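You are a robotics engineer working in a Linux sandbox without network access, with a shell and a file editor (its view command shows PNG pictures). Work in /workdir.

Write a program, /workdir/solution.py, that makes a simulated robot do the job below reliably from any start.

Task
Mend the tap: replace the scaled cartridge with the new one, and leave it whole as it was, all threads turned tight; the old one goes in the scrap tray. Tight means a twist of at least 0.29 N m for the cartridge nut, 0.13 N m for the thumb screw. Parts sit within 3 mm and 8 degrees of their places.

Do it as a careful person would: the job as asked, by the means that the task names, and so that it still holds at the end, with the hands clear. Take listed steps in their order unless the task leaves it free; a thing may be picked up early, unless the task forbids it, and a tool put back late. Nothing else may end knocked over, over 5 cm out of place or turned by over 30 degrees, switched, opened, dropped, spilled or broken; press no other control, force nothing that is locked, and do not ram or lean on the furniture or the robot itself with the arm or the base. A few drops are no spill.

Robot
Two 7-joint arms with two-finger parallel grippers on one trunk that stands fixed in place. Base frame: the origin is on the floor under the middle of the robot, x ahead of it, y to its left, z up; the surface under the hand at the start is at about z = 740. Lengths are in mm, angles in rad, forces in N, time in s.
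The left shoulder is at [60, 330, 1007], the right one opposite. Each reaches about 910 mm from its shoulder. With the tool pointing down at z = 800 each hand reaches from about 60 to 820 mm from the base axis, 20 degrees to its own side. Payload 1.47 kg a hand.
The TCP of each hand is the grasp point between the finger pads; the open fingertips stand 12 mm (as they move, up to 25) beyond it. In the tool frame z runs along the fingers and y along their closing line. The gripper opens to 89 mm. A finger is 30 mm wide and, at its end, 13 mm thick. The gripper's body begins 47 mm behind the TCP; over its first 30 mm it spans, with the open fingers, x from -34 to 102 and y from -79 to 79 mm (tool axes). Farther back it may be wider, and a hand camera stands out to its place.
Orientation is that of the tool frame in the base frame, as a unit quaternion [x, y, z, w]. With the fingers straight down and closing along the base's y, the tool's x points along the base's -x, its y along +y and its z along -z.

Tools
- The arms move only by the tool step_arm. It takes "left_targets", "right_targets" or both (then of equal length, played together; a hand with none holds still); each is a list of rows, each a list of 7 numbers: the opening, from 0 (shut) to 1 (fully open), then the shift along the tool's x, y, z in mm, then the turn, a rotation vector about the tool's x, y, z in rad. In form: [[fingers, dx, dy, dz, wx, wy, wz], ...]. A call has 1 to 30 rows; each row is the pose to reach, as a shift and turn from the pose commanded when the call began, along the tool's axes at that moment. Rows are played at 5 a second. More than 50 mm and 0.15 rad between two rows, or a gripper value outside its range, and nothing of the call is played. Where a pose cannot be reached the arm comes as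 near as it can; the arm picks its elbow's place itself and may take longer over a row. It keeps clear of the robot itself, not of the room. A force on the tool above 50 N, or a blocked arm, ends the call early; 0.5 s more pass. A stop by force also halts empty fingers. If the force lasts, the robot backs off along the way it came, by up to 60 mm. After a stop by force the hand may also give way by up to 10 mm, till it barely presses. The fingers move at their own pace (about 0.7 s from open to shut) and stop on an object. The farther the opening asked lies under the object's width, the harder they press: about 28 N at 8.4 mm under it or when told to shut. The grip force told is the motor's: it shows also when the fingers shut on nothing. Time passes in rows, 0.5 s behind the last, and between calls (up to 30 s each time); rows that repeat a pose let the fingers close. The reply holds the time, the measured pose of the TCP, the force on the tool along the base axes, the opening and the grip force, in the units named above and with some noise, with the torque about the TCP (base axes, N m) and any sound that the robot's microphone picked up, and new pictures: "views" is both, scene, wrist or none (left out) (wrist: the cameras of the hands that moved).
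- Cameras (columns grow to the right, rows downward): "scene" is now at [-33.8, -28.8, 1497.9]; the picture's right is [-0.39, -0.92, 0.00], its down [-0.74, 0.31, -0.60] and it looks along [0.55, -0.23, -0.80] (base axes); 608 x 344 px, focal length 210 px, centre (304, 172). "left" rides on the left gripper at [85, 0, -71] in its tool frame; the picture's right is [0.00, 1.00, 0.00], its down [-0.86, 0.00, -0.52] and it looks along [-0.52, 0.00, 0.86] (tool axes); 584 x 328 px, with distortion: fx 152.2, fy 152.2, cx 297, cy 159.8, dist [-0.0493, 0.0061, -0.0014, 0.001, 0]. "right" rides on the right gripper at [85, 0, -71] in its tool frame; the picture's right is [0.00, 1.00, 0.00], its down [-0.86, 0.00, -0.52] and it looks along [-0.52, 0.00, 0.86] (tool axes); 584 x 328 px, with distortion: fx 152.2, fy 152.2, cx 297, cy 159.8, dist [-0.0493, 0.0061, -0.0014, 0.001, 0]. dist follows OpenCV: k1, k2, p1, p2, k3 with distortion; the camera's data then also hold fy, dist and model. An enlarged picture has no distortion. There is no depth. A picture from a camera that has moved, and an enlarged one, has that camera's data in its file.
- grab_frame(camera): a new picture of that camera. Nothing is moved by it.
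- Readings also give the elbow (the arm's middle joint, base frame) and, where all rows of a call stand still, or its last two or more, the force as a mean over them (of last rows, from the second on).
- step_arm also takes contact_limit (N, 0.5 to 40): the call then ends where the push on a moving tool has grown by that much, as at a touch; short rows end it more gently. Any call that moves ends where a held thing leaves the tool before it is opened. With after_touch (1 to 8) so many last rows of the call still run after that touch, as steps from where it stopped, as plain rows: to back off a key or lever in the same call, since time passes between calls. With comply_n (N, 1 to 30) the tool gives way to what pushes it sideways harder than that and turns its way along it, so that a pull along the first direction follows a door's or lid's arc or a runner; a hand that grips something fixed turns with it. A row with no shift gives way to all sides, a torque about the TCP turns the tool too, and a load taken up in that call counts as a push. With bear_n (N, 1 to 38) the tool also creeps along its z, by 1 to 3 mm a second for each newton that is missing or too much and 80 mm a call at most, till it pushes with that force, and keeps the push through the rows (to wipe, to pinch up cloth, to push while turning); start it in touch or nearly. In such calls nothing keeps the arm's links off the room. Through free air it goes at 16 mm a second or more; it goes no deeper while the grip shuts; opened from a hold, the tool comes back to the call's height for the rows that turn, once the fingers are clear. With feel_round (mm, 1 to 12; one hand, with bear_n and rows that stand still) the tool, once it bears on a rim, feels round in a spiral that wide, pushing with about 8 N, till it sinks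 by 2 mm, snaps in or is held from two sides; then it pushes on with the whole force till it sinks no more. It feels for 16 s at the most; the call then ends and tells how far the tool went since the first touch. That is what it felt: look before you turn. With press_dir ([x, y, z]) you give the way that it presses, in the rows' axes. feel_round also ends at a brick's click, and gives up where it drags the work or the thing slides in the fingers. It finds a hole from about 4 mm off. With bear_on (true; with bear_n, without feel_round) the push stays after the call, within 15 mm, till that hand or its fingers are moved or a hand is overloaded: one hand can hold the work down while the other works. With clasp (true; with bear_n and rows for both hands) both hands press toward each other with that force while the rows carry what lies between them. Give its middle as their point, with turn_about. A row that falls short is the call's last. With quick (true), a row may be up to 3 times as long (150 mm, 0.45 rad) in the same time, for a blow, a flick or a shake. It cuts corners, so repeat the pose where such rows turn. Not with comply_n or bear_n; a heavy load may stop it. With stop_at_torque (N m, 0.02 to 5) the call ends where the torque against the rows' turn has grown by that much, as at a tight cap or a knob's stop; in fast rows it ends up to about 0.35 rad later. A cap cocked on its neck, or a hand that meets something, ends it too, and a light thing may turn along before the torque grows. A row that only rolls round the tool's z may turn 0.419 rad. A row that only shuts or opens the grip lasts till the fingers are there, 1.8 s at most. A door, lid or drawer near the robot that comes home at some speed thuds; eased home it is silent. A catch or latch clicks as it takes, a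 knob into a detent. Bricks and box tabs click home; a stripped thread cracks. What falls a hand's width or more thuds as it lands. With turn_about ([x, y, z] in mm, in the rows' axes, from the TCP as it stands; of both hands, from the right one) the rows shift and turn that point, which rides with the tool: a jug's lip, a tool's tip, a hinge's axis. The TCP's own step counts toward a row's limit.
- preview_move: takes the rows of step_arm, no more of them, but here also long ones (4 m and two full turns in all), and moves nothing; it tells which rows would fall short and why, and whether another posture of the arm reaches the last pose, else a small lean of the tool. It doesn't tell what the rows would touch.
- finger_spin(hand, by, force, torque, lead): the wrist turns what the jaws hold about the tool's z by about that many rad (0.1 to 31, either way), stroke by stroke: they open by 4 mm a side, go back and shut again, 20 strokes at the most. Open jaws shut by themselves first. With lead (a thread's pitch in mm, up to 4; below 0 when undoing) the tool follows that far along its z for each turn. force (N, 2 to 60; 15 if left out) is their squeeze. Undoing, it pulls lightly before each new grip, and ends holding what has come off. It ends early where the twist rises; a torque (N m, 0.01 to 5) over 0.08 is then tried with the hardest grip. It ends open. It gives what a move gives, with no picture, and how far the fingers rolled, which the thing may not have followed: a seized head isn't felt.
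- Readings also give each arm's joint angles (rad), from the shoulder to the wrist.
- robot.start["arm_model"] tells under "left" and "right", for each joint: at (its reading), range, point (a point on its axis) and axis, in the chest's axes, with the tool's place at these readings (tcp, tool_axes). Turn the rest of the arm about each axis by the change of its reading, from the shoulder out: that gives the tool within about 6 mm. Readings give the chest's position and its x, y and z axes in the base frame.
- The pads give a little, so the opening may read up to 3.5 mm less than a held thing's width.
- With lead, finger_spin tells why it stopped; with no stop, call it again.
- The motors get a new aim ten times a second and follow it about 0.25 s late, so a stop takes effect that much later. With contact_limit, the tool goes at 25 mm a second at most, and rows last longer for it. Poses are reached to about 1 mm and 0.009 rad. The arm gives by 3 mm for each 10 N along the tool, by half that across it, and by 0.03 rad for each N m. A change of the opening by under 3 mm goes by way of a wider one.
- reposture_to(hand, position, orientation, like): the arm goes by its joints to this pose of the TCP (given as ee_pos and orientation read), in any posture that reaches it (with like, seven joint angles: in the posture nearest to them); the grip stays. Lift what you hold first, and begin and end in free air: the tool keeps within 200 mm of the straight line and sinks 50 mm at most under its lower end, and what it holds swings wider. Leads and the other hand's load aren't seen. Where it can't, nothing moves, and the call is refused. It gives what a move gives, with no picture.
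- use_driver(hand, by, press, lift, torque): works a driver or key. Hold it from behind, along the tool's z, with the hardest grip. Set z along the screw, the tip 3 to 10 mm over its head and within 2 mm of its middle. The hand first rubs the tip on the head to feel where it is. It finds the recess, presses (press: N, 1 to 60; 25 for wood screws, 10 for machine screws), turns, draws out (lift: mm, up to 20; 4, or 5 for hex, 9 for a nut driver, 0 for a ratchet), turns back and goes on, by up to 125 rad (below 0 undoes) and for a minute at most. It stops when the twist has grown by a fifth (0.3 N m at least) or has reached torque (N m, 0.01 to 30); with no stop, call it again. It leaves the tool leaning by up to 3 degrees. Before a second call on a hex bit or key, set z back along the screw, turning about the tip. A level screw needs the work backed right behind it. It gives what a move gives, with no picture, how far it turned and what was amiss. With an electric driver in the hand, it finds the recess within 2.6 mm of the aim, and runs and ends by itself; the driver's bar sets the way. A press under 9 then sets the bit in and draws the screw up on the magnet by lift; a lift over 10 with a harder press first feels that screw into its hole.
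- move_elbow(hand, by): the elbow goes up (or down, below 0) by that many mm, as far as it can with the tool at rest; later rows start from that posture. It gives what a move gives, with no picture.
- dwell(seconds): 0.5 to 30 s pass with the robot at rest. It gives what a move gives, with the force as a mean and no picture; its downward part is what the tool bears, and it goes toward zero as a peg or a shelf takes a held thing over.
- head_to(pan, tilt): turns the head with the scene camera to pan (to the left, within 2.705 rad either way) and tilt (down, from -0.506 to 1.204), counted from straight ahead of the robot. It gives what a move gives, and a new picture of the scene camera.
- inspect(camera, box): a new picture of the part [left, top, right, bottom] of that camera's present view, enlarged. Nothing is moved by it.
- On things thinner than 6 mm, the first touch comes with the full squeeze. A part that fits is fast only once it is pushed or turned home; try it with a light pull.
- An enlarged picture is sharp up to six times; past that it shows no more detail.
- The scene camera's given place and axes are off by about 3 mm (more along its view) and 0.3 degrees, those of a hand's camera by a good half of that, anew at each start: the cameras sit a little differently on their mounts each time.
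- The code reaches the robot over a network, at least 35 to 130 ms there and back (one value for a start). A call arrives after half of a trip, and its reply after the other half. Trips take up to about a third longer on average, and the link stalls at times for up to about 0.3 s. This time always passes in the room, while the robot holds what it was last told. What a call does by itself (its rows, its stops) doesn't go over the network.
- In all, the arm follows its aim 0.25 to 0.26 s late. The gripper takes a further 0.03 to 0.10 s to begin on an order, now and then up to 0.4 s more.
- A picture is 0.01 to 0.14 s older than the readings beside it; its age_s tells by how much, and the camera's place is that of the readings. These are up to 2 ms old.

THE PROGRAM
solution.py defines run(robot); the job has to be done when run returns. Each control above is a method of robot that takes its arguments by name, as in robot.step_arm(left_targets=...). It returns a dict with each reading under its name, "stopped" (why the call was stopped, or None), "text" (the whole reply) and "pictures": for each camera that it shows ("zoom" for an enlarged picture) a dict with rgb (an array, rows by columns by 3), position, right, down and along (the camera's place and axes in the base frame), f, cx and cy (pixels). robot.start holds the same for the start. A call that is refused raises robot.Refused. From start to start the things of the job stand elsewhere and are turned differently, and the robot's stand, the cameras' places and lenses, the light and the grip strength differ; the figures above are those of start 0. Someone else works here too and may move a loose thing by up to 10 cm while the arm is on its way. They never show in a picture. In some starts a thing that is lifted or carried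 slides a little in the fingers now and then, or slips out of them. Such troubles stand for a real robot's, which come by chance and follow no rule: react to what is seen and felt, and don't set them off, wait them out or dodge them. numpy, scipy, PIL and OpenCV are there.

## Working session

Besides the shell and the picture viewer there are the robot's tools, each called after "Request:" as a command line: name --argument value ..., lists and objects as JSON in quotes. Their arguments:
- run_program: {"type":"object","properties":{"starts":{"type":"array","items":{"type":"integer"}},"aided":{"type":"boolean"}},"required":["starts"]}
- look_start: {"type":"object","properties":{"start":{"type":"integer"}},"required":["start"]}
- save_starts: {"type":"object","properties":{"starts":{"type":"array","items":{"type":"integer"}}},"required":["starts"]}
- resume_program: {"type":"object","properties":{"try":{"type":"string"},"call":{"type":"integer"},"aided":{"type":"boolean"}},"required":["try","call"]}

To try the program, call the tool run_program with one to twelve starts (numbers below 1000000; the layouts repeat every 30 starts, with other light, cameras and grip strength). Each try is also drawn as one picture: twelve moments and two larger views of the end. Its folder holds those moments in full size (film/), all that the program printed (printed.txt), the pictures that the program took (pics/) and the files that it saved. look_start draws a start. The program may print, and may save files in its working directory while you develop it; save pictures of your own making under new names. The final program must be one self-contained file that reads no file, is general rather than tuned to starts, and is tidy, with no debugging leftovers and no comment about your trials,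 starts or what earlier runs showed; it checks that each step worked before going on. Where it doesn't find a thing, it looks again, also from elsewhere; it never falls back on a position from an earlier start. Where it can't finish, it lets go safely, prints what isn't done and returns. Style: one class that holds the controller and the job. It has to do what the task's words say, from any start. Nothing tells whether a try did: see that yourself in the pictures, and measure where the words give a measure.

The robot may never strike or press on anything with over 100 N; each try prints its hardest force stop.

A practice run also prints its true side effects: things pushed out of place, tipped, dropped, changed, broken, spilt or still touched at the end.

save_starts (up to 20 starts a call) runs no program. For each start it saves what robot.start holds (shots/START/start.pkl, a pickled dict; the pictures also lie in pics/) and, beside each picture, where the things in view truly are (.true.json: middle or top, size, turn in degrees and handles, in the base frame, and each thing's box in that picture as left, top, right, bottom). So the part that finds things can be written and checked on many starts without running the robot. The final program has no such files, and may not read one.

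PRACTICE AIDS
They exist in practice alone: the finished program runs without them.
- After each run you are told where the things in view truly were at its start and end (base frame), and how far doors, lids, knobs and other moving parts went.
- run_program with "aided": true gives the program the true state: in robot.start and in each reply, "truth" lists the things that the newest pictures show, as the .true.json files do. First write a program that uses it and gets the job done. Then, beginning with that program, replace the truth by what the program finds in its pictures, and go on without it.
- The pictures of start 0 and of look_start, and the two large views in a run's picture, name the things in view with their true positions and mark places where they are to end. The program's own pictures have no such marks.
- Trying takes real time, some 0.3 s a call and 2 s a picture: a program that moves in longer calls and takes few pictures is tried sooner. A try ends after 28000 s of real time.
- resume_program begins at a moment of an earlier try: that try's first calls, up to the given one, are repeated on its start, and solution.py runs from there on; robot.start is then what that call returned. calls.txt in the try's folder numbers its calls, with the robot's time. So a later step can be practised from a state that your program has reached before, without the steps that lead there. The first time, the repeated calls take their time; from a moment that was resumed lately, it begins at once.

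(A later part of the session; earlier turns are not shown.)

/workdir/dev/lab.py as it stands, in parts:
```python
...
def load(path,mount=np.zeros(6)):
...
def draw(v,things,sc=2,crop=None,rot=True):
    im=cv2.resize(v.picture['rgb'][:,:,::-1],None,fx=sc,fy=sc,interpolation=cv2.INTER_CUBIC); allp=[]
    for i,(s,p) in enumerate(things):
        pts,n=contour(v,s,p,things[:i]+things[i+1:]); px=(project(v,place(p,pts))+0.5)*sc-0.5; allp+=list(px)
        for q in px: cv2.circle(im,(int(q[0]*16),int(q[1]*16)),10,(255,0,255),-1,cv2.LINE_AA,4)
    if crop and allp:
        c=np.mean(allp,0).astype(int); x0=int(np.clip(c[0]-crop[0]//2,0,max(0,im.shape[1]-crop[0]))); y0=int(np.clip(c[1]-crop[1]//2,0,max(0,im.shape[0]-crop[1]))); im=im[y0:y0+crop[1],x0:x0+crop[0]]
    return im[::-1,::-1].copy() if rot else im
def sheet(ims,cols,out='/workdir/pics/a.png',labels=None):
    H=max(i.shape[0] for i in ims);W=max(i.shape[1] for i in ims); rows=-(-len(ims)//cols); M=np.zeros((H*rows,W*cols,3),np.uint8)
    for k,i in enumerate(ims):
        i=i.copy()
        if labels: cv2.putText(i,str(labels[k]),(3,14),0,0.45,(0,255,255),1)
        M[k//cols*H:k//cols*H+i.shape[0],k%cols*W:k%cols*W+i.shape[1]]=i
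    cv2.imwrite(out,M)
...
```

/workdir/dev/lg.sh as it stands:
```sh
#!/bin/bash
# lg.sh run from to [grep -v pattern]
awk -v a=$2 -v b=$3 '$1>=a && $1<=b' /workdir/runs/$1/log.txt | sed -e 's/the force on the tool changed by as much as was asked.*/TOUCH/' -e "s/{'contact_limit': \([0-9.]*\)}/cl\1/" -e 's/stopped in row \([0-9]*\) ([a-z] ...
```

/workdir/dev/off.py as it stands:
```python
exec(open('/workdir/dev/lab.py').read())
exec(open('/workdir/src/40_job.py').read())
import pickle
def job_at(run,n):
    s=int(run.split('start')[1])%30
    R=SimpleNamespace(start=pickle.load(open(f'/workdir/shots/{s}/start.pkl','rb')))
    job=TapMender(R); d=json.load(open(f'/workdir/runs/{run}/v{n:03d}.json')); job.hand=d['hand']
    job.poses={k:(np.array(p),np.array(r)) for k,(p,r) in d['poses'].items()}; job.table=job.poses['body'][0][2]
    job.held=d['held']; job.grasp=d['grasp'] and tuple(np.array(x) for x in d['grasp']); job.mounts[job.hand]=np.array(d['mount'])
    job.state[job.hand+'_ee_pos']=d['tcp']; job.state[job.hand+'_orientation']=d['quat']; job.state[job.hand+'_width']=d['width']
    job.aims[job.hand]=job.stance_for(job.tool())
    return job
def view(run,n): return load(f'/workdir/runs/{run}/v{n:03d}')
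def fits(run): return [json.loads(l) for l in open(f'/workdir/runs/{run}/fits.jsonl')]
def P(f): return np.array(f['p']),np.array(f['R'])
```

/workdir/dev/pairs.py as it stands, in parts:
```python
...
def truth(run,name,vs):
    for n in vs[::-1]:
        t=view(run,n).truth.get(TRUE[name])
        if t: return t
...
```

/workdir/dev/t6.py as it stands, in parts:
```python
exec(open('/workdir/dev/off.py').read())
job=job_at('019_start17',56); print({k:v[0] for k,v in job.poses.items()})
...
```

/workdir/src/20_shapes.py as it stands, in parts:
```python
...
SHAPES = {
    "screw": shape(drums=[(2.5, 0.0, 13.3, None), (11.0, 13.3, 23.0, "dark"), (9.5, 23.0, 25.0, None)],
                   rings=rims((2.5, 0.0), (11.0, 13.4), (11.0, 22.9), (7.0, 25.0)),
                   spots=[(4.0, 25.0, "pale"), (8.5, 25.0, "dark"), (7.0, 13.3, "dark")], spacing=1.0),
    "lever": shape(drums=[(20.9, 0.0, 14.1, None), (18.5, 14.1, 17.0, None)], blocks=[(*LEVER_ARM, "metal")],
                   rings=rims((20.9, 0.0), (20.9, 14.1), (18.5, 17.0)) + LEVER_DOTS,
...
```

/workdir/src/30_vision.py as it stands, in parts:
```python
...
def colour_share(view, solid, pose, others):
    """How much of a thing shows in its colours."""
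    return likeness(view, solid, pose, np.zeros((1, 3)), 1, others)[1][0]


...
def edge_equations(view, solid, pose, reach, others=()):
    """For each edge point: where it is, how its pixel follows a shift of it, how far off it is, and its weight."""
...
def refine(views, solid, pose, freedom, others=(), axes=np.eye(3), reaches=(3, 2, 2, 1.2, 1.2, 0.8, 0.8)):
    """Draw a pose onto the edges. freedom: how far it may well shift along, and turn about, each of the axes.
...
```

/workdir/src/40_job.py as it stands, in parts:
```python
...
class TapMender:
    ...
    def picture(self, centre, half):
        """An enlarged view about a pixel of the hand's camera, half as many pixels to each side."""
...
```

```bash
cd /workdir; W=200 dev/lg.sh 030_start69 430 520 | head -90
```

```text
 430 . 10 r [496.2 3.9 867.2] t0.00 y-0.60 [0.6 0.4 0. 1.9 -0. 0.9 -1.9] F [0.2, 0.0, 0.3] Mz 0.0 w 50.0 0.0 cl5 
 430 . 1 r [496.5 3.8 867.2] t0.00 y-0.60 [0.6 0.4 0. 1.9 -0. 0.9 -1.9] F [0.0, -0.7, 0.0] Mz 0.0 w 34.5 27.9 
 430 > lift r
 432 . 6 r [495.5 4.4 900.7] t0.00 y-0.60 [0.6 0.3 0.1 1.8 -0. 1. -1.9] F [0.3, 0.2, 0.2] Mz 0.02 w 34.5 28.1 cl35 
 432 > park r
 432 > put_in_tray r 0.00
 434 . 3 r [506.6 -35.4 915.8] t0.00 y-0.62 [0.6 0.3 0. 1.9 -0. 1. -1.9] F [-0.1, -0.4, -0.6] Mz 0.01 w 42.5 0.1 
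 436 DROP old from [506.8 -35.5 863.6] to [496.0, 4.0, 848.0] t0 tap [497.1 0.3 739.8]
 436 ! put_in_tray RuntimeError('the old cartridge slipped out of the fingers')
 436 ! park RuntimeError('the old cartridge slipped out of the fingers')
 436 ! set_aside RuntimeError('the old cartridge slipped out of the fingers')
 436 ! scrap_old RuntimeError('the old cartridge slipped out of the fingers')
 436 > make_safe r
 437 . 1 r [507.1 -35.7 916. ] t0.00 y-0.62 [0.6 0.3 0. 1.9 -0. 1. -1.9] F [0.3, 0.2, 0.3] Mz 0.02 w 56.5 0.1 
 439 . 5 r [508. -35. 956.] t0.00 y-0.62 [0.5 0.2 0. 1.8 -0. 1.1 -1.9] F [0.0, 0.1, -0.3] Mz 0.03 w 56.5 0.0 
 439 > scrap_old r
 439 > find_tray r
 442 . 15 r [367. -230. 1119.8] t0.00 y-0.60 [0.5 -0.5 -0.1 2.1 -0.1 1.6 -2.2] F [-0.1, -0.6, 0.5] Mz 0.04 w 88.6 0.0 
 442 spot tray [v62] 32 [([566.4 -233.4 739.8] ln0.00 x2.12 z-0.19) 0.57] ERR[0.4 -0.4 -0.2] t0/0 dyaw -90 0.3s
 442 spot tray [v62] 32 [([488.8 -452. 739.8] ln0.00 x1.57 z1.55) 0.15] ERR[-77.2 -219. -0.2] t0/0 dyaw -122 0.2s
 442 spot tray [v62] 32 [([536.1 -191.7 739.8] ln0.00 x2.21 z0.10) 0.16] ERR[-29.9 41.3 -0.2] t0/0 dyaw -85 0.2s
 442 > set_aside r old
 442 > locate r old
 442 > watch_tap r
 448 . 19 r [496.1 0.4 1009.9] t0.00 y-2.49 [0.6 0.2 0.1 1.6 -0. 1.3 0. ] F [-0.6, 0.2, -0.4] Mz 0.0 w 88.6 0.2 
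 448 spot body [v63] 5 [([497.4 4.4 739.8] ln0.00 x-2.98 z-1.60) 0.68] 0.1s
 448 spot body [v63] 5 [([498.9 6.3 739.8] ln0.00 x-2.93 z-2.35) 0.39] 0.1s
 448 spot body [v63] 5 [([500.7 4.6 739.8] ln0.00 x-3.04 z-2.08) 0.34] 0.1s
 448 spot body [v63] 5 [([489.2 3.1 739.8] ln0.00 x-2.98 z-1.70) 0.37] 0.1s
 448 > calibrate r right [[-2.00 0] [0 0] [2.00 0]] [3 3 0.01 0.03] 0.01
 452 . 13 r [496.7 4.7 934.5] t0.00 y-4.49 [0.7 0.3 -0.1 1.8 0. 1.1 2. ] F [-0.6, 0.4, 0.7] Mz 0.04 w 88.6 0.0 
 454 . 10 r [498.1 3.4 935.2] t0.00 y-2.49 [0.6 0.3 0.1 1.8 -0. 1.1 0. ] F [-0.1, 0.2, -0.1] Mz 0.03 w 88.6 0.1 
 456 . 7 r [497.4 3.7 934.5] t0.00 y-0.49 [0.4 0.3 0.3 1.8 -0.1 1.1 -1.9] F [-0.2, 0.1, -0.5] Mz 0.01 w 88.6 0.0 
 456 < calibrate None ([497. 4. 739.8] ln0.00 x-2.98 z-1.60)[85.5 -1. -71.7 1.5 1.8 -0.4]ERR[0.7 -0.3 -0.5] t0/0 dyaw 76
 456 > examine r old ([497. 4. 814.8] ln0.00 x-2.98 z-1.60)
 459 . 3 r [497.4 2.7 922.3] t0.00 y-0.49 [0.4 0.3 0.3 1.8 -0.1 1.1 -1.9] F [0.1, 0.2, -0.2] Mz -0.01 w 88.6 0.0 
 459 spot old [v67] 1 [([497. 4.1 814.8] ln0.00 x-2.95 z-2.40) 0.62] ERR[-0.5 -0.3 -0.2] t0/0 dyaw 2 0.2s
 459 spot old [v67] 134 [([497.1 4.2 814.3] ln0.01 x0.11 z-1.08) 0.62] ERR[2.7 0.1 -0.7] t0/0 dyaw 177 1.2s
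 463 . 10 r [496.9 4.1 922.3] t0.00 y-2.49 [0.6 0.3 0.1 1.8 -0. 1.1 0. ] F [-0.9, 0.5, -0.4] Mz -0.01 w 88.6 0.0 
 463 any old [v68 v67] [([498.2 4.3 813.6] ln0.02 x0.20 z-2.54) 0.63] ERR[3.2 0.3 -1.4] t1/0 dyaw -177 3.7s
 463 < examine [([497.7 3.9 813.5] ln0.00 x0.20 z-1.13) 0.63] ERR[3.2 0.2 -1.5] t0/0 dyaw -177
 463 < locate ([497.7 3.9 813.5] ln0.00 x0.20 z-1.13) ERR[3.2 0.2 -1.5] t0/0 dyaw -177
 463 > pick_up r old ([497.7 3.9 813.5] ln0.00 x0.20 z-1.13)
 469 . 3 r [498. 3.8 911. ] t0.00 y-2.49 [0.6 0.3 0.1 1.8 -0. 1. 0. ] F [-1.1, 0.6, -0.3] Mz -0.01 w 50.1 0.0 
 472 . 10 r [497.6 3.3 865.8] t0.00 y-2.49 [0.6 0.4 0.1 1.9 -0. 0.9 0. ] F [0.3, -0.1, 0.3] Mz 0.01 w 50.1 0.1 cl5 
 473 . 1 r [497.7 3.5 865.9] t0.00 y-2.49 [0.6 0.4 0.1 1.9 -0. 0.9 0. ] F [-0.5, 0.4, 0.0] Mz -0.01 w 34.8 27.4 
 473 > lift r
 475 . 6 r [498.1 3.7 900.7] t0.00 y-2.49 [0.6 0.3 0.1 1.8 -0. 1. 0. ] F [0.5, -0.5, -0.5] Mz -0.02 w 34.8 28.3 cl35 
 475 > park r
 475 > put_in_tray r 0.00
 480 . 18 r [567.5 -233.2 851.5] t0.01 y-2.58 [0.3 0.3 -0.1 2. 0. 0.8 -0.4] F [-0.1, 0.0, 0.4] Mz 0.0 w 34.4 27.8 
 480 spot tray [v69] 1 [([566.3 -233.8 739.8] ln0.00 x2.12 z0.01) 0.45] ERR[0.3 -0.8 -0.2] t0/0 dyaw -90 0.2s
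 480 > set_down r [566.3 -233.8 743.8] -2.58 0.00
 482 . 6 r [566.1 -233.4 817. ] t0.01 y-2.58 [0.3 0.4 -0.1 2. 0. 0.7 -0.4] F [0.0, -0.3, -0.5] Mz 0.01 w 34.4 27.5 
 482 > in_hand r
 482 spot old [v70] 1 [([566.2 -233.5 764.8] ln0.02 x0.11 z1.02) 0.53] ERR[2.9 1.1 -0.2] t0/0 dyaw 179 0.2s
 482 spot old [v70] 9 [([565.6 -234.1 763.1] ln0.01 x0.11 z2.28) 0.54] ERR[1.8 0.3 -1.9] t0/0 dyaw 179 0.4s
 482 < in_hand 0.53 ([0.2 -0.1 52.2] ln3.13 x0.45 z-0.18)ERR[2.9 1.1 -0.2] t0/0 dyaw 179
 483 . 1 r [566. -234.6 806.6] t0.01 y-2.58 [0.3 0.4 -0.1 2.1 0.1 0.7 -0.4] F [0.6, -0.5, -0.7] Mz 0.0 w 34.4 27.6 cl4 
 485 . 7 r [566.5 -234.4 796.4] t0.01 y-2.58 [0.3 0.4 -0.1 2.1 0.1 0.7 -0.4] F [0.1, 0.6, 1.3] Mz 0.0 w 34.4 27.9 cl2.5 r6 TOUCH
 485 > let_go r
 486 . 1 r [567.5 -234.5 797.1] t0.01 y-2.58 [0.3 0.4 -0.1 2.1 0.1 0.7 -0.4] F [0.4, -0.6, -0.5] Mz -0.01 w 34.4 27.2 
 487 . 1 r [567.6 -234.5 797.1] t0.01 y-2.58 [0.3 0.4 -0.1 2.1 0.1 0.7 -0.4] F [0.0, -0.1, 0.5] Mz -0.01 w 48.4 0.1 
 488 . 5 r [566.2 -235.5 843.4] t0.01 y-2.58 [0.3 0.3 -0.1 2. 0. 0.8 -0.4] F [-0.9, -0.3, -0.1] Mz -0.06 w 48.4 0.1 
 488 > locate r old
 488 > examine r old ([566.3 -233.7 743.3] ln0.00 x0.11 z-2.37)
 490 . 3 r [567. -234. 850.9] t0.00 y-2.58 [0.3 0.3 -0.1 2. 0. 0.8 -0.4] F [0.1, 0.3, -0.3] Mz 0.01 w 88.5 0.0 
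 490 spot old [v71] 1 [([568.5 -234.2 743.4] ln0.00 x0.12 z-3.02) 0.49] ERR[3.8 -0. -0.6] t0/0 dyaw 178 0.2s
 490 < examine [([568.5 -234.2 743.4] ln0.00 x0.12 z-3.02) 0.49] ERR[3.8 -0. -0.6] t0/0 dyaw 178
 490 < locate ([568.5 -234.2 743.4] ln0.00 x0.12 z-3.02) ERR[3.8 -0. -0.6] t0/0 dyaw 178
 490 > put_on r new
 490 > locate r new
 490 > examine r new ([388.8 300.3 753.2] ln0.00 x-1.76 z-1.26)
 495 . 22 r [330.3 -439.3 1100.8] t0.00 y-0.95 [0.2 -0.7 -0.4 2.2 -0.3 1.6 -2.3] F [-0.1, 0.4, 1.5] Mz 0.0 w 88.5 0.1 
 499 . 15 l [388.9 299.2 861.2] t0.00 y1.38 [1.5 -1.3 -1.3 2.6 -1.2 1.5 -0.8] F [1.2, -0.2, -0.1] Mz -0.02 w 88.7 0.1 
 499 spot new [v72] 1 [([388.6 300.8 753.2] ln0.00 x-1.73 z-0.52) 0.63] ERR[0.4 0.3 -0.8] t0/0 dyaw 0 0.2s
 499 spot stem [v72] 20 [([388.5 300.8 753.2] ln0.00 x-1.69 z-0.56) 0.65] 0.1s
 499 key [([388.6 300.8 753.2] ln0.00 x-1.69 z-0.56) 0.24] ERR[0.5 0.2 -0.8] t0/0 dyaw 3
 499 > unwind l
 504 . 18 l [488.4 291.1 1050.4] t0.00 y3.05 [1.5 -0.6 -1.1 1.9 -0.5 1.5 0.4] F [-0.4, 1.3, 0.0] Mz 0.0 w 88.7 0.1 
 505 . move_elbow l [487.9 291. 1050.3] t0.00 y3.05 [1.1 -0.3 -0.9 2. -0.2 1.4 0.2] F [-0.2, -0.8, -0.5] Mz 0.02 w 88.7 0.0 {'hand': 'left', 'by': 300} {'OOR': 'row 1'}
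 507 . reposture_to l [487.9 291.3 1050.2] t0.00 y3.05 [0.1 -0.2 -0. 2. -0. 1.3 0. ] F [0.3, -0.4, -0.5] Mz 0.03 w 88.7 0.0 {'hand': 'left', 'position': [487.9, 291.0, 1050.3], 'orientation': [0.999, 
 510 . 13 l [388.9 301.1 862. ] t0.00 y3.05 [0.1 -0.3 -0. 2.7 -0. 0.8 0. ] F [0.0, -0.3, 1.0] Mz 0.01 w 88.7 0.1 
 510 spot stem [v73 v72] 20 [([388.6 300.8 753.2] ln0.00 x-0.18 z-0.50) 0.62] 0.4s
 510 key [([388.6 300.8 753.2] ln0.00 x-1.75 z-0.50) 0.87] ERR[0.4 0.3 -0.8] t0/0 dyaw 0
 510 < examine [([388.6 300.8 753.2] ln0.00 x-1.75 z-0.50) 0.63] ERR[0.4 0.3 -0.8] t0/0 dyaw 0
 510 < locate ([388.6 300.8 753.2] ln0.00 x-1.75 z-0.50) ERR[0.4 0.3 -0.8] t0/0 dyaw 0
 510 > pick_up l new ([388.6 300.8 753.2] ln0.00 x-1.75 z-0.50)
 513 . 9 l [387.7 301.4 852. ] t0.01 y1.39 [0.3 -0.3 -0.3 2.7 -0.1 0.7 -1.6] F [1.1, -0.4, 0.4] Mz -0.02 w 49.5 0.1 
 516 . 11 l [387.7 300.3 800.3] t0.01 y1.39 [0.4 -0.1 -0.3 2.7 -0.1 0.5 -1.6] F [-0.8, -0.5, 0.3] Mz 0.02 w 49.5 0.0 cl5 
```

```bash
cd /workdir; W=190 dev/lg.sh 030_start69 365 430 | head -90
```

```text
 365 . 4 l [497.1 0.8 932. ] t0.01 y5.08 [0.8 0.3 -0.2 1.8 0.1 1.1 2.5] F [-0.5, 0.2, 0.1] Mz 0.0 w 53.6 0.0 
 367 DROP nut from [497.3 -0.1 904.4] to [497.0, 0.0, 847.0] t0 tap [497.1 0.3 739.8]
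 367 ! park RuntimeError('the cartridge nut slipped out of the fingers')
 367 ! set_aside RuntimeError('the cartridge nut slipped out of the fingers')
 367 > make_safe l
 368 . 1 l [497.1 0.7 931.7] t0.01 y5.08 [0.8 0.3 -0.2 1.8 0.1 1.1 2.5] F [0.0, -0.2, -0.2] Mz 0.0 w 67.8 0.1 
 370 . 5 l [497. 1.5 970.8] t0.01 y5.08 [0.8 0.3 -0.2 1.7 0.1 1.2 2.5] F [-0.2, -0.3, -0.6] Mz 0.0 w 67.8 0.1 
 370 > set_aside l nut
 370 > locate l nut
 370 > watch_tap l
 373 . 14 l [497.2 -0.3 1009.7] t0.00 y2.50 [0.6 0.2 0.1 1.6 -0. 1.3 0. ] F [-0.3, 0.2, 0.7] Mz 0.01 w 88.6 0.0 
 373 spot body [v54] 5 [([497.3 0.7 739.8] ln0.00 x3.14 z2.67) 0.66] 0.1s
 373 spot body [v54] 5 [([496.6 1.2 739.8] ln0.00 x-3.12 z0.12) 0.51] 0.1s
 373 spot body [v54] 5 [([500.7 -0.1 739.8] ln0.00 x3.07 z-1.52) 0.34] 0.1s
 373 spot body [v54] 5 [([495.1 0.1 739.8] ln0.00 x3.09 z-2.53) 0.31] 0.1s
 373 > examine l nut ([497.1 0.3 834.1] ln0.00 x3.14 z-1.85)
 376 . 7 l [496.9 1. 897.9] t0.00 y2.50 [0.6 0.3 0. 1.8 -0. 1. 0. ] F [0.2, -0.1, -0.6] Mz 0.0 w 88.6 0.1 
 376 spot nut [v55] 1 [([496.3 0.7 834.5] ln0.00 x3.14 z2.52) 0.47] ERR[-0.7 0.7 -1.5] t0/0 dyaw -157 0.3s
 376 spot nut [v55] 134 [([497.1 0.1 856.1] ln3.10 x3.14 z2.53) 0.43] ERR[-0.3 0.4 -1.8] t177/0 dyaw -157 1.0s
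 380 . 10 l [497. 0.5 898.4] t0.00 y0.54 [0.4 0.3 0.3 1.8 -0.1 1. -1.9] F [0.1, 0.1, -0.9] Mz 0.0 w 88.6 0.0 
 380 any nut [v56 v55] [([497.1 0.1 836.2] ln0.01 x0.59 z1.27) 0.60] ERR[0.1 0.2 0.2] t0/0 dyaw 56 3.8s
 380 < examine [([497.1 0.2 836.2] ln0.00 x0.59 z1.74) 0.60] ERR[0.1 0.2 0.2] t0/0 dyaw 56
 380 < locate ([497.1 0.2 836.2] ln0.00 x0.59 z1.74) ERR[0.1 0.2 0.2] t0/0 dyaw 56
 380 > unscrew l nut 4.41
 386 . 6 l [496.9 0.3 890.1] t0.00 y0.09 [0.3 0.4 0.4 1.8 -0.2 1. -2.3] F [-0.6, 0.8, 0.1] Mz -0.04 w 57.4 0.0 
 388 . 6 l [497.3 0.5 863.5] t0.00 y0.09 [0.3 0.4 0.4 1.9 -0.2 0.9 -2.3] F [0.4, -0.7, -0.2] Mz 0.03 w 57.4 0.1 cl5 
 389 . 3 l [497.5 0.2 864.3] t0.00 y-0.43 [0.3 0.4 0.4 1.9 -0.2 0.9 -2.8] F [0.3, 0.3, -0.1] Mz 0.02 w 57.4 0.1 
 391 . 1 l [497.4 -0. 864.2] t0.00 y-0.43 [0.3 0.4 0.4 1.9 -0.2 0.9 -2.8] F [0.0, -0.5, 2.9] Mz 0.02 w 44.8 28.0 
 394 . 16 l [498.2 1. 866.8] t0.00 y5.15 [1. 0.4 -0.4 1.9 0.2 0.9 2.5] F [3.0, -1.6, -2.5] Mz -0.32 w 45.5 26.4 
 396 . 3 l [497.6 1. 869.9] t0.00 y5.16 [1. 0.4 -0.4 1.9 0.2 0.9 2.5] F [1.0, 0.4, 0.3] Mz 0.03 w 45.5 27.2 
 396 > lift l
 397 . 5 l [497.9 0.7 897.3] t0.00 y5.16 [1. 0.3 -0.4 1.8 0.2 1. 2.6] F [0.1, -0.1, -0.2] Mz 0.03 w 45.5 27.1 cl35 
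 397 > park l
 402 . 19 l [346.2 89.9 817.8] t0.01 y5.05 [1.1 -0. -0.4 2.6 -0. 0.6 2.6] F [-0.3, 0.4, -0.1] Mz -0.02 w 45.5 27.4 
 402 > is_bare l
 402 < is_bare True 
 402 > set_down l [347.1 90.3 739.8] 5.05 0.00
 404 . 6 l [346.7 90.1 789.9] t0.01 y5.04 [1.1 0. -0.4 2.6 0. 0.5 2.6] F [-0.2, 0.8, -1.5] Mz 0.02 w 45.5 27.0 
 404 > in_hand l
 404 spot nut [v58] 1 [([346.2 92.9 761.8] ln0.00 x2.33 z0.59) 0.24] ERR[0.2 -0.1 2.8] t0/0 dyaw 152 0.2s
 404 spot nut [v58] 9 [([345.8 92.9 759. ] ln0.01 x2.33 z-1.09) 0.82] ERR[-0.1 -0.2 -0. ] t0/0 dyaw 152 0.3s
 404 < in_hand 0.82 ([2.8 0.2 30.9] ln3.14 x-0.43 z-2.34)ERR[-0.1 -0.2 -0. ] t0/0 dyaw 152
 405 . 1 l [348. 87.5 782.9] t0.00 y5.04 [1.1 0.1 -0.4 2.6 0.1 0.5 2.6] F [-0.1, 0.8, 0.7] Mz -0.01 w 45.5 26.9 cl4 
 407 . 7 l [348. 87.3 770.4] t0.01 y5.04 [1.1 0.1 -0.4 2.6 0.1 0.4 2.5] F [0.4, -0.3, 0.9] Mz -0.02 w 45.5 27.2 cl2.5 r7 TOUCH
 407 > let_go l
 408 . 1 l [347.8 87.6 771.1] t0.01 y5.04 [1.1 0.1 -0.4 2.6 0.1 0.4 2.5] F [-0.3, 0.1, -1.3] Mz 0.0 w 45.5 27.1 
 409 . 1 l [347.9 87.5 771.2] t0.01 y5.04 [1.1 0.1 -0.4 2.6 0.1 0.4 2.5] F [-0.3, 0.2, 0.0] Mz -0.02 w 58.6 0.1 
 410 . 2 l [348.4 87.3 794.3] t0.01 y5.04 [1.1 0. -0.4 2.6 0. 0.5 2.6] F [0.4, 0.1, 0.5] Mz 0.02 w 58.6 0.0 
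 410 > locate l nut
 410 > examine l nut ([347.1 90.3 739.9] ln0.01 x2.33 z2.40)
 411 . 3 l [347.4 90.1 804.1] t0.00 y5.04 [1.1 -0. -0.4 2.6 0. 0.6 2.6] F [0.7, 0.7, 0.3] Mz -0.03 w 88.7 0.1 
 411 spot nut [v59] 1 [([347.1 90.2 739.7] ln0.00 x2.33 z-1.67) 0.69] ERR[0.1 0.2 -0.3] t0/0 dyaw 152 0.2s
 411 < examine [([347.1 90.2 739.7] ln0.00 x2.33 z-1.67) 0.69] ERR[0.1 0.2 -0.3] t0/0 dyaw 152
 411 < locate ([347.1 90.2 739.7] ln0.00 x2.33 z-1.67) ERR[0.1 0.2 -0.3] t0/0 dyaw 152
 411 > scrap_old l
 411 > find_tray l
 418 . 30 l [329.9 439.6 1100.4] t0.00 y0.95 [1.5 -1.4 -0.6 2.1 -0.8 2.2 -1.4] F [-0.1, 0.3, 0.7] Mz -0.01 w 88.7 0.1 
 420 . 9 r [367.7 -229.6 1118.9] t0.01 y-0.60 [0.5 -0.5 -0.1 2.1 -0.1 1.6 -2.1] F [0.3, 0.0, -0.8] Mz -0.02 w 88.8 0.1 
 420 spot tray [v60] 32 [([566.3 -233.3 739.8] ln0.00 x2.12 z-0.18) 0.59] ERR[0.3 -0.3 -0.2] t0/0 dyaw -90 0.3s
 420 spot tray [v60] 32 [([487. -451.7 739.8] ln0.00 x1.58 z2.14) 0.14] ERR[-79. -218.7 -0.2] t0/0 dyaw -121 0.2s
 420 spot tray [v60] 32 [([535.3 -190.5 739.8] ln0.00 x2.19 z0.31) 0.15] ERR[-30.7 42.5 -0.2] t0/0 dyaw -86 0.2s
 420 > set_aside r old
 420 > locate r old
 420 > examine r old ([497.1 0.3 814.8] ln0.00 x3.14 z-1.85)
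 425 . 16 r [496.6 0.2 923.3] t0.00 y-0.60 [0.6 0.3 0. 1.8 -0. 1.1 -1.9] F [0.8, -0.4, -0.2] Mz 0.01 w 88.8 0.1 
 425 spot old [v61] 1 [([496.2 4.1 814.8] ln0.00 x-3.11 z-2.07) 0.58] ERR[-0.3 -0. -0.2] t0/0 dyaw -7 0.3s
 425 < examine [([496.2 4.1 814.8] ln0.00 x-3.11 z-2.07) 0.58] ERR[-0.3 -0. -0.2] t0/0 dyaw -7
 425 < locate ([496.2 4.1 814.8] ln0.00 x-3.11 z-2.07) ERR[-0.3 -0. -0.2] t0/0 dyaw -7
 425 > pick_up r old ([496.2 4.1 814.8] ln0.00 x-3.11 z-2.07)
 427 . 3 r [494.9 3.2 913.1] t0.00 y-0.60 [0.6 0.3 0. 1.8 -0. 1. -1.9] F [0.0, 0.7, 0.5] Mz -0.03 w 50.0 0.0 
 430 . 10 r [496.2 3.9 867.2] t0.00 y-0.60 [0.6 0.4 0. 1.9 -0. 0.9 -1.9] F [0.2, 0.0, 0.3] Mz 0.0 w 50.0 0.0 cl5 
 430 . 1 r [496.5 3.8 867.2] t0.00 y-0.60 [0.6 0.4 0. 1.9 -0. 0.9 -1.9] F [0.0, -0.7, 0.0] Mz 0.0 w 34.5 27.9 
 430 > lift r
```

```bash
cd /workdir; cat > dev/t30.py <<'E'
exec(open('/workdir/dev/off.py').read())
run='030_start71'
F=[f for f in fits(run) if f['views']==[44]]
v=view(run,44); v2=view(run,45)
p=(np.array([342.4,154.4,765.0]),P(F[0])[1]); p=P(F[0])
ims=[v.picture['rgb'][::-1,::-1,::-1].copy(),draw(v,[(SHAPES['dome'],p)],sc=1),v2.picture['rgb'][::-1,::-1,::-1].copy(),draw(v2,[(SHAPES['dome'],p)],sc=1)]
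sheet(ims,2)
for w in (v,v2):
    print(refine([w],SHAPES['dome'],p,(0.1,)*3+(0,)*3)[1], colour_share(w,SHAPES['dome'],p,()), edge_equations(w,SHAPES['dome'],p,1.6)[3].mean())
E
python3 dev/t30.py
```

```text
0.23904993372457134 0.0 0.5971336423854048
0.21652195902037366 0.0 0.5245304403596026
```

View /workdir/pics/a.png

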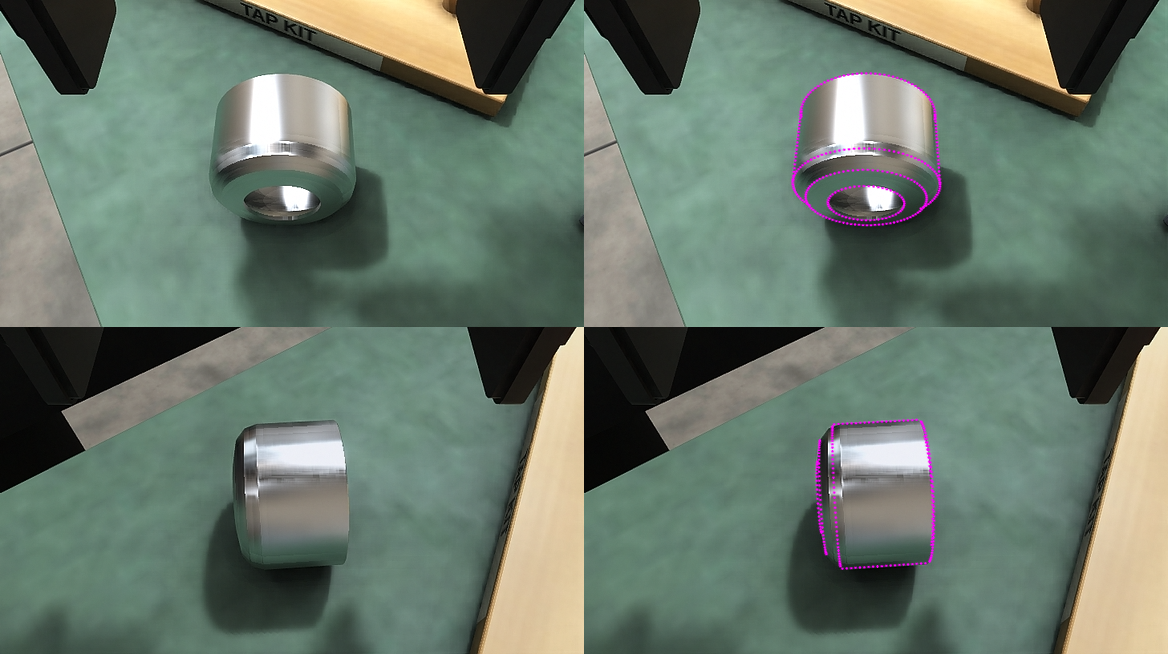

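```bash
cd /workdir; W=170 dev/lg.sh 030_start70 203 900 ' \. \|spot \|examine\|calib' | head -90
```

```text
 203 DROP lever from [397.1 -89.9 863.7] to [398.0, -116.0, 748.0] t179 tap [546.7 0.1 740.4]
 203 ! park RuntimeError('the lever slipped out of the fingers')
 203 ! set_aside RuntimeError('the lever slipped out of the fingers')
 203 > make_safe l
 205 > set_aside l lever
 205 > locate l lever
 205 > watch_tap l
 223 any lever [v36 v35] [([546.3 -0.3 864.6] ln3.09 x-3.10 z-2.38) 0.27] ERR[114.1 114.1 109.5] t176/179 dyaw 114 8.7s
 257 any lever [v44 v43] [([409.9 -84.7 755.8] ln3.07 x-1.96 z0.62) 0.49] ERR[-0.7 0.3 -2.6] t176/179 dyaw 179 7.3s
 257 < locate ([409.9 -84.7 755.8] ln3.07 x-1.96 z0.62) ERR[-0.7 0.3 -2.6] t176/179 dyaw 179
 257 > pick_up l lever ([409.9 -84.7 755.8] ln3.07 x-1.96 z0.62)
 270 > lift l
 271 > park l
 277 > is_bare l
 277 < is_bare True 
 277 > set_down l [396.7 -89.9 740.4] 4.85 3.14
 279 > in_hand l
 279 < in_hand 0.70 ([1.2 0.1 9.7] ln0.05 x-0.01 z0.00)ERR[0.6 0.9 3.1] t173/177 dyaw -179
 282 > let_go l
 285 > locate l lever
 293 any lever [v48 v47] [([398.4 -92.3 756.1] ln3.07 x1.73 z0.42) 0.53] ERR[0.4 -0.5 0.3] t176/179 dyaw -179 7.5s
 293 < locate ([398.4 -92.3 756.1] ln3.07 x1.73 z0.42) ERR[0.4 -0.5 0.3] t176/179 dyaw -179
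 293 > pick_up l lever ([398.4 -92.3 756.1] ln3.07 x1.73 z0.42)
 307 > lift l
 308 > park l
 314 > is_bare l
 314 < is_bare True 
 314 > set_down l [396.7 -89.9 740.4] 2.99 1.26
 316 > in_hand l
 316 < in_hand 0.43 ([-14.1 0.1 16.9] ln0.97 x3.14 z-0.00)ERR[6.2 -1.1 -10.4] t50/71 dyaw 0
 320 > let_go l
 323 > locate l lever
 327 > watch_tap l
 347 any lever [v54 v53] [([547. 0.3 863.3] ln3.11 x-3.13 z0.85) 0.32] ERR[334.1 -8. 800.1] t178/179 dyaw -87 8.8s
 407 any lever [v68 v67] [([732.2 -240. 764. ] ln2.99 x1.59 z0.07) 0.33] ERR[553.7 -213.9 701.8] t171/179 dyaw -176 7.3s
 425 any lever [v70 v69] [([745.5 -77.7 753.9] ln2.31 x-1.54 z-3.11) 0.32] ERR[561.1 -119.9 694.2] t132/179 dyaw 3 7.3s
 461 any lever [v78 v77] [([741.9 126.3 757.9] ln1.44 x-1.57 z-3.12) 0.33] ERR[554.5 84.7 698.9] t82/179 dyaw 1 6.9s
 484 any lever [v80 v79] [([735.9 -174.7 757.8] ln1.82 x-1.59 z0.03) 0.16] ERR[564.6 -215.8 695.2] t104/179 dyaw 0 6.2s
 518 any lever [v88 v87] [([733.3 101.4 768.9] ln2.20 x-1.50 z3.09) 0.38] ERR[550. 60.3 704.3] t126/179 dyaw 6 7.0s
 541 any lever [v90 v89] [([741.1 66.1 767.7] ln1.61 x-1.55 z-3.13) 0.32] ERR[554.2 24. 711.8] t92/179 dyaw 2 7.3s
 541 < locate ([733.3 101.4 768.9] ln2.20 x-1.50 z3.09) ERR[550. 60.3 704.3] t126/179 dyaw 6
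 541 > pick_up r lever ([733.3 101.4 768.9] ln2.20 x-1.50 z3.09)
 541 > make_room r lever ([733.3 101.4 768.9] ln2.20 x-1.50 z3.09)
 541 > nudge r lever ([733.3 101.4 768.9] ln2.20 x-1.50 z3.09)
 541 ! pick_up RuntimeError('the fingers had no room at the lever')
 541 ! set_aside RuntimeError('the fingers had no room at the lever')
 541 > make_safe r
 550 > set_aside r lever
 550 > locate r lever
 568 any lever [v92 v91] [([744.4 37.6 752.8] ln2.28 x1.61 z-3.04) 0.21] ERR[557.5 62.9 690.9] t130/179 dyaw -175 6.7s
 568 > watch_tap l
 591 any lever [v95 v94] [([534.2 -0.5 873.7] ln2.30 x-3.01 z-1.19) 0.23] ERR[324.9 -18.8 805.2] t132/179 dyaw -80 8.1s
 633 any lever [v103 v102] [([751.7 -168.4 750.3] ln2.34 x-1.59 z-3.12) 0.09] ERR[566. -210.5 691.7] t133/179 dyaw 1 6.3s
 655 any lever [v105 v104] [([741. 107.2 753.9] ln1.55 x-1.56 z-3.13) 0.35] ERR[553.9 65.2 697.5] t89/179 dyaw 2 7.0s
 711 any lever [v119 v118] [([724.1 -2.4 767.7] ln1.42 x1.56 z0.03) 0.37] ERR[553.9 22.6 705.6] t81/179 dyaw -178 7.5s
 734 any lever [v121 v120] [([719.8 127.6 770.4] ln1.64 x-1.59 z0.00) 0.30] ERR[548.7 86.7 707.4] t94/179 dyaw 1 7.4s
 767 < locate ([724.1 -2.4 767.7] ln1.42 x1.56 z0.03) ERR[553.9 22.6 705.6] t81/179 dyaw -178
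 767 > pick_up r lever ([724.1 -2.4 767.7] ln1.42 x1.56 z0.03)
 767 > make_room r lever ([724.1 -2.4 767.7] ln1.42 x1.56 z0.03)
 767 > nudge r lever ([724.1 -2.4 767.7] ln1.42 x1.56 z0.03)
 767 ! pick_up RuntimeError('the fingers had no room at the lever')
 767 ! set_aside RuntimeError('the fingers had no room at the lever')
 767 > make_safe r
 772 > set_aside r lever
 772 > locate r lever
 780 any lever [v130 v129] [([742.7 64.8 755.8] ln1.58 x-1.56 z-3.13) 0.34] ERR[555.6 22.9 697.8] t90/179 dyaw 2 6.8s
 780 > watch_tap r
 802 > unwind l
 819 any lever [v133 v132] [([547.1 -0.6 864.7] ln3.03 x-3.06 z-2.95) 0.22] ERR[333.5 -11.4 805.9] t173/179 dyaw -83 7.7s
 854 > unwind r
 869 any lever [v141 v140] [([735. -149.8 740.9] ln1.07 x-1.58 z0.03) 0.11] ERR[563. -191.4 693.5] t61/179 dyaw 1 6.8s
 892 any lever [v143 v142] [([741.3 68.5 763.1] ln1.60 x-1.56 z-3.13) 0.37] ERR[554.3 26.8 703.7] t91/179 dyaw 2 7.2s
```

```bash
cd /workdir; cat > dev/tapmove.py <<'E'
import json,glob,sys
for d in sorted(glob.glob(f'/workdir/runs/{sys.argv[1]}_start*')):
    out=[];last=None
    for f in sorted(glob.glob(d+'/v[0-9]*.json')):
        for t in json.load(open(f)).get('truth') or []:
            if t['name']=='mixer tap':
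                s=(t['centre'][0],t['centre'][1],t['yaw'])
                if s!=last: out.append(f[-8:-5]+str(s))
                last=s
    print(d[-12:],*out)
E
python3 dev/tapmove.py 029; python3 dev/tapmove.py 030
```

```text
29_start1001 001(462.0, 0.0, -90.0)
29_start1005 001(462.0, 50.0, -90.0)
29_start1007 001(512.0, 50.0, -90.0)
29_start1011 001(462.0, 0.0, -90.0)
29_start1017 001(512.0, -50.0, -90.0)
29_start1027 001(462.0, -50.0, -90.0)
29_start1037 001(512.0, 50.0, -90.0) 055(512.0, 51.0, -89.0) 058(512.0, 50.0, -89.0)
29_start1038 001(412.0, -50.0, -90.0)
29_start1044 001(462.0, 50.0, -90.0)
29_start1055 001(412.0, -50.0, -90.0)
/029_start29 001(412.0, 100.0, -90.0)
/029_start50 001(412.0, -50.0, -90.0)
/030_start61 002(612.0, -50.0, -90.0)
/030_start62 001(412.0, 50.0, -90.0) 221(412.0, 50.0, -89.0)
/030_start63 001(562.0, 0.0, -90.0)
/030_start64 002(562.0, -100.0, -90.0)
/030_start65 001(412.0, -50.0, -90.0)
/030_start66 001(562.0, 0.0, -90.0) 026(562.0, 0.0, -88.0) 143(562.0, 0.0, -89.0)
/030_start67 001(462.0, -50.0, -90.0)
/030_start68 001(412.0, 0.0, -90.0)
/030_start69 001(462.0, 0.0, -90.0) 057(462.0, -2.0, -81.0)
/030_start70 001(512.0, 0.0, -90.0)
/030_start71 001(462.0, 0.0, -90.0)
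/030_start72 002(562.0, -50.0, -90.0)
```

```bash
cd /workdir; W=200 dev/lg.sh 030_start70 293 327 | head -60; python3 - <<'E'
exec(open('/workdir/dev/off.py').read())
run='030_start70'
ims=[];lab=[]
for n in (49,50,51,52):
    v=view(run,n); F=[f for f in fits(run) if f['views']==[n] and f['name']=='lever']
    ims.append(draw(v,[(SHAPES['lever'],P(F[-1]))] if F else [],sc=1)); lab.append(str(n)+str(v.truth.get('tap lever',{}).get('centre')))
sheet(ims,2,labels=lab)
E
```

```text
 293 . 14 l [399.2 -91.9 849.2] t0.01 y2.90 [0.8 0.4 0.1 1.9 -0.1 0.9 0.7] F [-0.6, -0.1, 0.3] Mz 0.01 w 88.8 0.0 
 293 any lever [v48 v47] [([398.4 -92.3 756.1] ln3.07 x1.73 z0.42) 0.53] ERR[0.4 -0.5 0.3] t176/179 dyaw -179 7.5s
 293 < examine [([398.4 -92.3 756.1] ln3.07 x1.73 z0.42) 0.53] ERR[0.4 -0.5 0.3] t176/179 dyaw -179
 293 < locate ([398.4 -92.3 756.1] ln3.07 x1.73 z0.42) ERR[0.4 -0.5 0.3] t176/179 dyaw -179
 293 > pick_up l lever ([398.4 -92.3 756.1] ln3.07 x1.73 z0.42)
 304 . 13 l [402.4 -110.4 794.1] t0.60 y1.73 [0.9 1. 0.2 1. -0.4 1.7 -0.3] F [0.3, -0.1, 0.5] Mz -0.03 w 54.9 0.1 
 306 . 6 l [399.5 -95.3 771.6] t0.60 y1.73 [0.9 1. 0.2 1.1 -0.4 1.6 -0.3] F [-0.4, 1.2, 0.0] Mz -0.01 w 54.9 0.2 cl5 
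 307 . 1 l [399.4 -95. 771.3] t0.60 y1.73 [0.9 1. 0.2 1.1 -0.4 1.6 -0.3] F [0.0, -0.4, 1.1] Mz 0.0 w 38.7 28.3 
 307 > lift l
 308 . 3 l [399.2 -95. 786.3] t0.60 y1.74 [0.9 1. 0.2 1.1 -0.4 1.6 -0.3] F [-0.2, -0.1, -0.6] Mz 0.01 w 38.7 28.3 cl35 
 308 > park l
 314 . 28 l [372.8 -86.8 868.2] t1.30 y2.99 [1.4 0.3 -0.1 2.4 -1.8 1.1 2.7] F [-0.7, 0.1, -0.9] Mz -0.05 w 38.7 28.2 
 314 > is_bare l
 314 < is_bare True 
 314 > set_down l [396.7 -89.9 740.4] 2.99 1.26
 316 . 6 l [373.9 -86.1 840.4] t1.30 y2.99 [1.4 0.4 -0.1 2.3 -1.8 1.1 2.7] F [-0.3, -0.3, -1.3] Mz 0.02 w 38.7 27.9 
 316 > in_hand l
 316 spot lever [v50] 1 [([388.4 -88.5 842.1] ln1.26 x-0.15 z-0.15) 0.22] ERR[-1.3 -0.2 0.4] t72/71 dyaw 0 0.1s
 316 spot lever [v50] 9 [([386.2 -88. 822.3] ln0.88 x-0.15 z-0.15) 0.43] ERR[6.2 -1.1 -10.4] t50/71 dyaw 0 0.3s
 316 < in_hand 0.43 ([-14.1 0.1 16.9] ln0.97 x3.14 z-0.00)ERR[6.2 -1.1 -10.4] t50/71 dyaw 0
 318 . 4 l [383.5 -87.9 854. ] t0.91 y2.99 [1.2 0.2 -0.1 2.3 -1.6 0.7 2.3] F [-0.5, 0.7, -1.3] Mz -0.02 w 38.7 27.6 cl4 
 320 . 7 l [383.7 -88.6 833.8] t0.91 y2.99 [1.2 0.3 -0.1 2.3 -1.6 0.7 2.4] F [-0.2, -0.6, -1.4] Mz 0.02 w 38.7 28.1 cl2.5 
 320 > let_go l
 321 . 1 l [383.9 -88.5 834. ] t0.91 y2.99 [1.2 0.3 -0.1 2.3 -1.6 0.7 2.4] F [0.7, 0.4, -1.1] Mz -0.01 w 38.7 27.8 
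 322 . 1 l [383.9 -88.5 834.2] t0.91 y2.99 [1.2 0.3 -0.1 2.3 -1.6 0.7 2.4] F [-0.5, 1.2, -0.1] Mz 0.02 w 53.1 0.2 
 323 . 4 l [358.3 -85. 854.3] t0.91 y2.99 [1.2 0.2 -0.1 2.3 -1.6 0.7 2.3] F [0.3, -1.5, -0.8] Mz 0.0 w 53.1 0.1 {'heard': 'thud'}
 323 > locate l lever
 323 > examine l lever ([388.5 -88.6 823.6] ln1.36 x-0.15 z-0.15)
 327 . 17 l [396.6 -90. 888.9] t0.00 y2.99 [0.9 0.3 -0. 1.9 0. 1. 0.7] F [-0.3, -0.3, 0.4] Mz -0.02 w 88.8 0.1 
 327 spot lever [v51] 3 [([390.5 -78.8 823.6] ln1.36 x-0.14 z-0.15) 0.02] ERR[226.8 -89. 738.1] t77/179 dyaw 84 0.2s
 327 spot lever [v51] 320 [([312. -97.1 761.3] ln1.57 x-0.04 z1.53) 0.11] ERR[167. -98. 702.6] t89/179 dyaw 89 3.2s
 327 < examine [([312. -97.1 761.3] ln1.57 x-0.04 z1.53) 0.11] ERR[167. -98. 702.6] t89/179 dyaw 89
 327 > watch_tap l
```

View /workdir/pics/a.png

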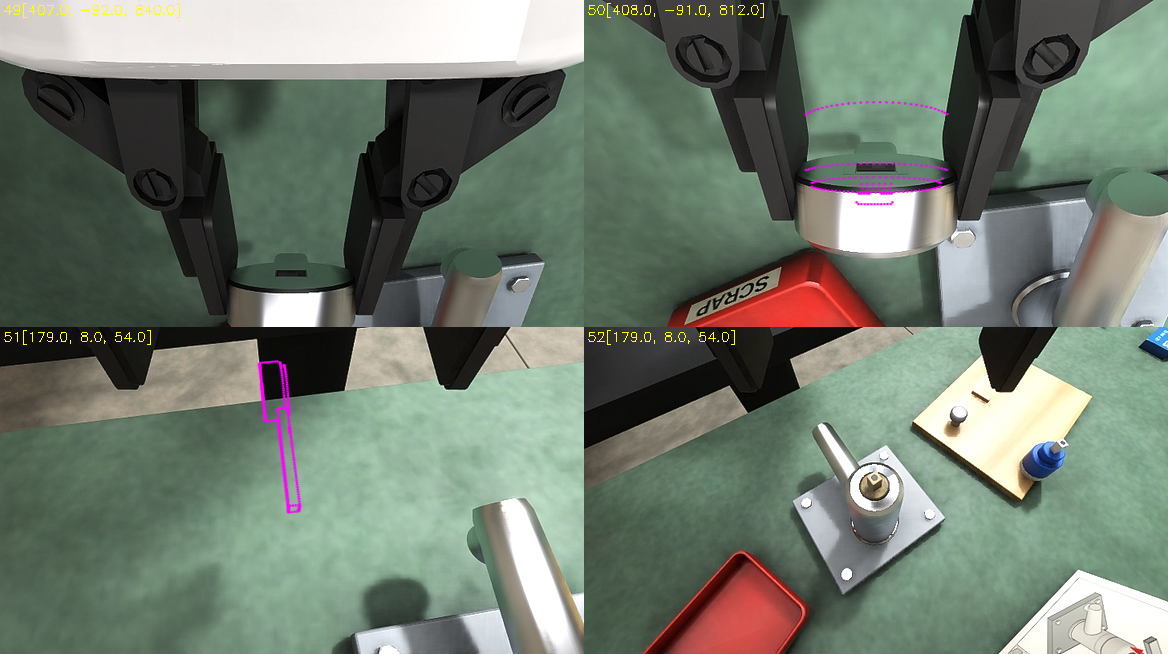

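```bash
cd /workdir; for r in 62 63 66; do grep -n -B7 "! .*does not reach" runs/030_start$r/log.txt | grep -v "spot\|! set_aside\|! put_on\|! park" | sed -e 's/  */ /g' | cut -c1-210 | head -24; echo; done
```

```text
203- 254 . 6 l [314.6 -80.6 788.4] t1.08 y0.24 [ 0.4 0.9 0.3 1.6 0.6 1.5 -2.5] F [-0.2, -0.4, -0.2] Mz 0.01 w 21.6 27.6 {'hardest press of base, trunk or arm so far': '57 N', 'stops so far': 1}
204- 254 > in_hand l
207- 254 < in_hand 0.74 ([ 2.8 -0.2 5.7] ln0.41 x-2.78 z0.01)ERR[-0.7 -0.1 0. ] tilt 94/91 dyaw -75 age 0
208- 256 . 2 l [314.6 -80.5 780.2] t1.15 y0.23 [ 0.4 0.9 0.3 1.5 0.6 1.5 -2.5] F [1.2, -0.3, -1.2] Mz -0.01 w 21.6 28.3 {'contact_limit': 4} stopped in row 2 (left hand): the force on the tool changed by as muc
209- 258 . 8 l [327.1 -83.3 765.4] t1.13 y0.23 [ 0.4 1. 0.3 1.5 0.5 1.5 -2.5] F [-0.4, 0.3, -0.1] Mz 0.02 w 21.6 28.1 {'contact_limit': 2.5} {'the left forearm leant on something, up to 35 N': '', 'hardest pres
210: 258 ! set_down RuntimeError('the left arm does not reach')

167- 211 . 6 l [ 433.4 -159.1 789.6] t0.97 y0.34 [ 0.6 1.3 0. 0.7 0.7 1.8 -2.3] F [0.2, -0.3, -0.7] Mz 0.0 w 21.8 28.0 
168- 211 > in_hand l
171- 211 < in_hand 0.54 ([0.1 0.6 6.1] ln0.59 x3.14 z-0.00)ERR[ 0.6 0.6 -0.9] tilt 90/90 dyaw -1 age 0
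172- 212 . 1 l [ 434.4 -159. 779.8] t0.98 y0.34 [ 0.6 1.4 0. 0.6 0.7 1.8 -2.2] F [-0.5, 0.4, 0.3] Mz 0.01 w 21.8 27.6 {'contact_limit': 4} 
173- 214 . 7 l [ 439.5 -162.5 774.5] t0.96 y0.33 [ 0.6 1.4 0.1 0.6 0.7 1.8 -2.3] F [0.0, -0.3, 0.1] Mz -0.02 w 21.8 27.6 {'contact_limit': 2.5} {'the left forearm leant on something, up to 39 N': '', 'hardest p
174: 214 ! set_down RuntimeError('the left arm does not reach')
177- 214 > make_safe l
178- 214 > lift l
179- 215 . 3 l [ 433.6 -159. 776. ] t0.98 y0.34 [ 0.6 1.3 0.1 0.6 0.7 1.8 -2.3] F [-0.5, 0.1, 0.9] Mz -0.01 w 21.8 27.6 {'contact_limit': 35} {'the left forearm leant on something, up to 35 N': '', 'hardest pre
180: 215 ! lift RuntimeError('the left arm does not reach')
--
218- 257 . 6 l [ 433.2 -158.7 791. ] t0.97 y0.33 [ 0.6 1.3 0.1 0.7 0.6 1.7 -2.2] F [0.7, 0.1, 0.4] Mz -0.02 w 21.9 27.9 {'hardest press of base, trunk or arm so far': '37 N'}
219- 257 > in_hand l
222- 257 < in_hand 0.64 ([1.1 0.4 6. ] ln0.59 x-0.39 z0.00)ERR[-0. 0.8 0.2] tilt 90/90 dyaw 87 age 0
223- 258 . 2 l [ 433.4 -158.8 780.4] t0.98 y0.34 [ 0.6 1.3 0.2 0.6 0.6 1.8 -2.2] F [-0.8, 0.2, -1.1] Mz -0.02 w 21.9 27.8 {'contact_limit': 4} {'hardest press of base, trunk or arm so far': '37 N'}
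224- 260 . 7 l [ 440.3 -163.1 778.2] t0.96 y0.32 [ 0.6 1.4 0.2 0.5 0.6 1.8 -2.2] F [0.3, 0.2, -0.4] Mz 0.0 w 21.9 27.8 {'contact_limit': 2.5} {'the left forearm leant on something, up to 47 N': '', 'hardest pre
225: 260 ! set_down RuntimeError('the left arm does not reach')
228- 260 > make_safe l
229- 260 > lift l
230- 261 . 3 l [ 436. -160.2 780. ] t0.98 y0.33 [ 0.6 1.4 0.2 0.6 0.6 1.8 -2.2] F [-0.6, 0.4, -0.7] Mz -0.01 w 21.9 28.5 {'contact_limit': 35} {'the left forearm leant on something, up to 47 N': '', 'hardest pr
231: 261 ! lift RuntimeError('the left arm does not reach')

497- 588 < in_hand 0.53 ([-0.8 -0. 47.7] ln3.14 x0.31 z1.24)ERR[-1.1 0.4 -0.2] tilt 0/1 dyaw 0 age 0
498- 588 > lower_into l ([596.3 -0.2 862.4] ln3.14 x-2.83 z2.21) 26.00 5
499- 589 . 2 l [595.7 0.2 891.1] t0.00 y0.31 [ 0.3 0.6 0.3 1.4 -0.2 1.1 -2.2] F [-0.9, 0.4, -0.6] Mz -0.03 w 34.7 27.7 {'contact_limit': 5} 
500- 591 . 11 l [595.8 0.3 885.5] t0.00 y0.31 [ 0.3 0.6 0.3 1.4 -0.2 1.1 -2.2] F [-1.1, 0.8, -0.4] Mz -0.01 w 34.7 27.5 {'contact_limit': 5} stopped in row 5 (left hand): the force on the tool changed by as muc
501- 591 < lower_into 23.05 
502- 609 . 3 l [596. 0.1 865.7] t0.01 y0.33 [ 0.3 0.7 0.3 1.4 -0.2 1.1 -2.1] F [-3.3, 4.1, 9.0] Mz -0.01 w 34.7 27.8 {'bear_n': 8, 'feel_round': 2} {'the left tool went since the first touch': [0.4, -0.5, 0.1]}
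503: 609 ! insert RuntimeError('the left arm does not reach')
```

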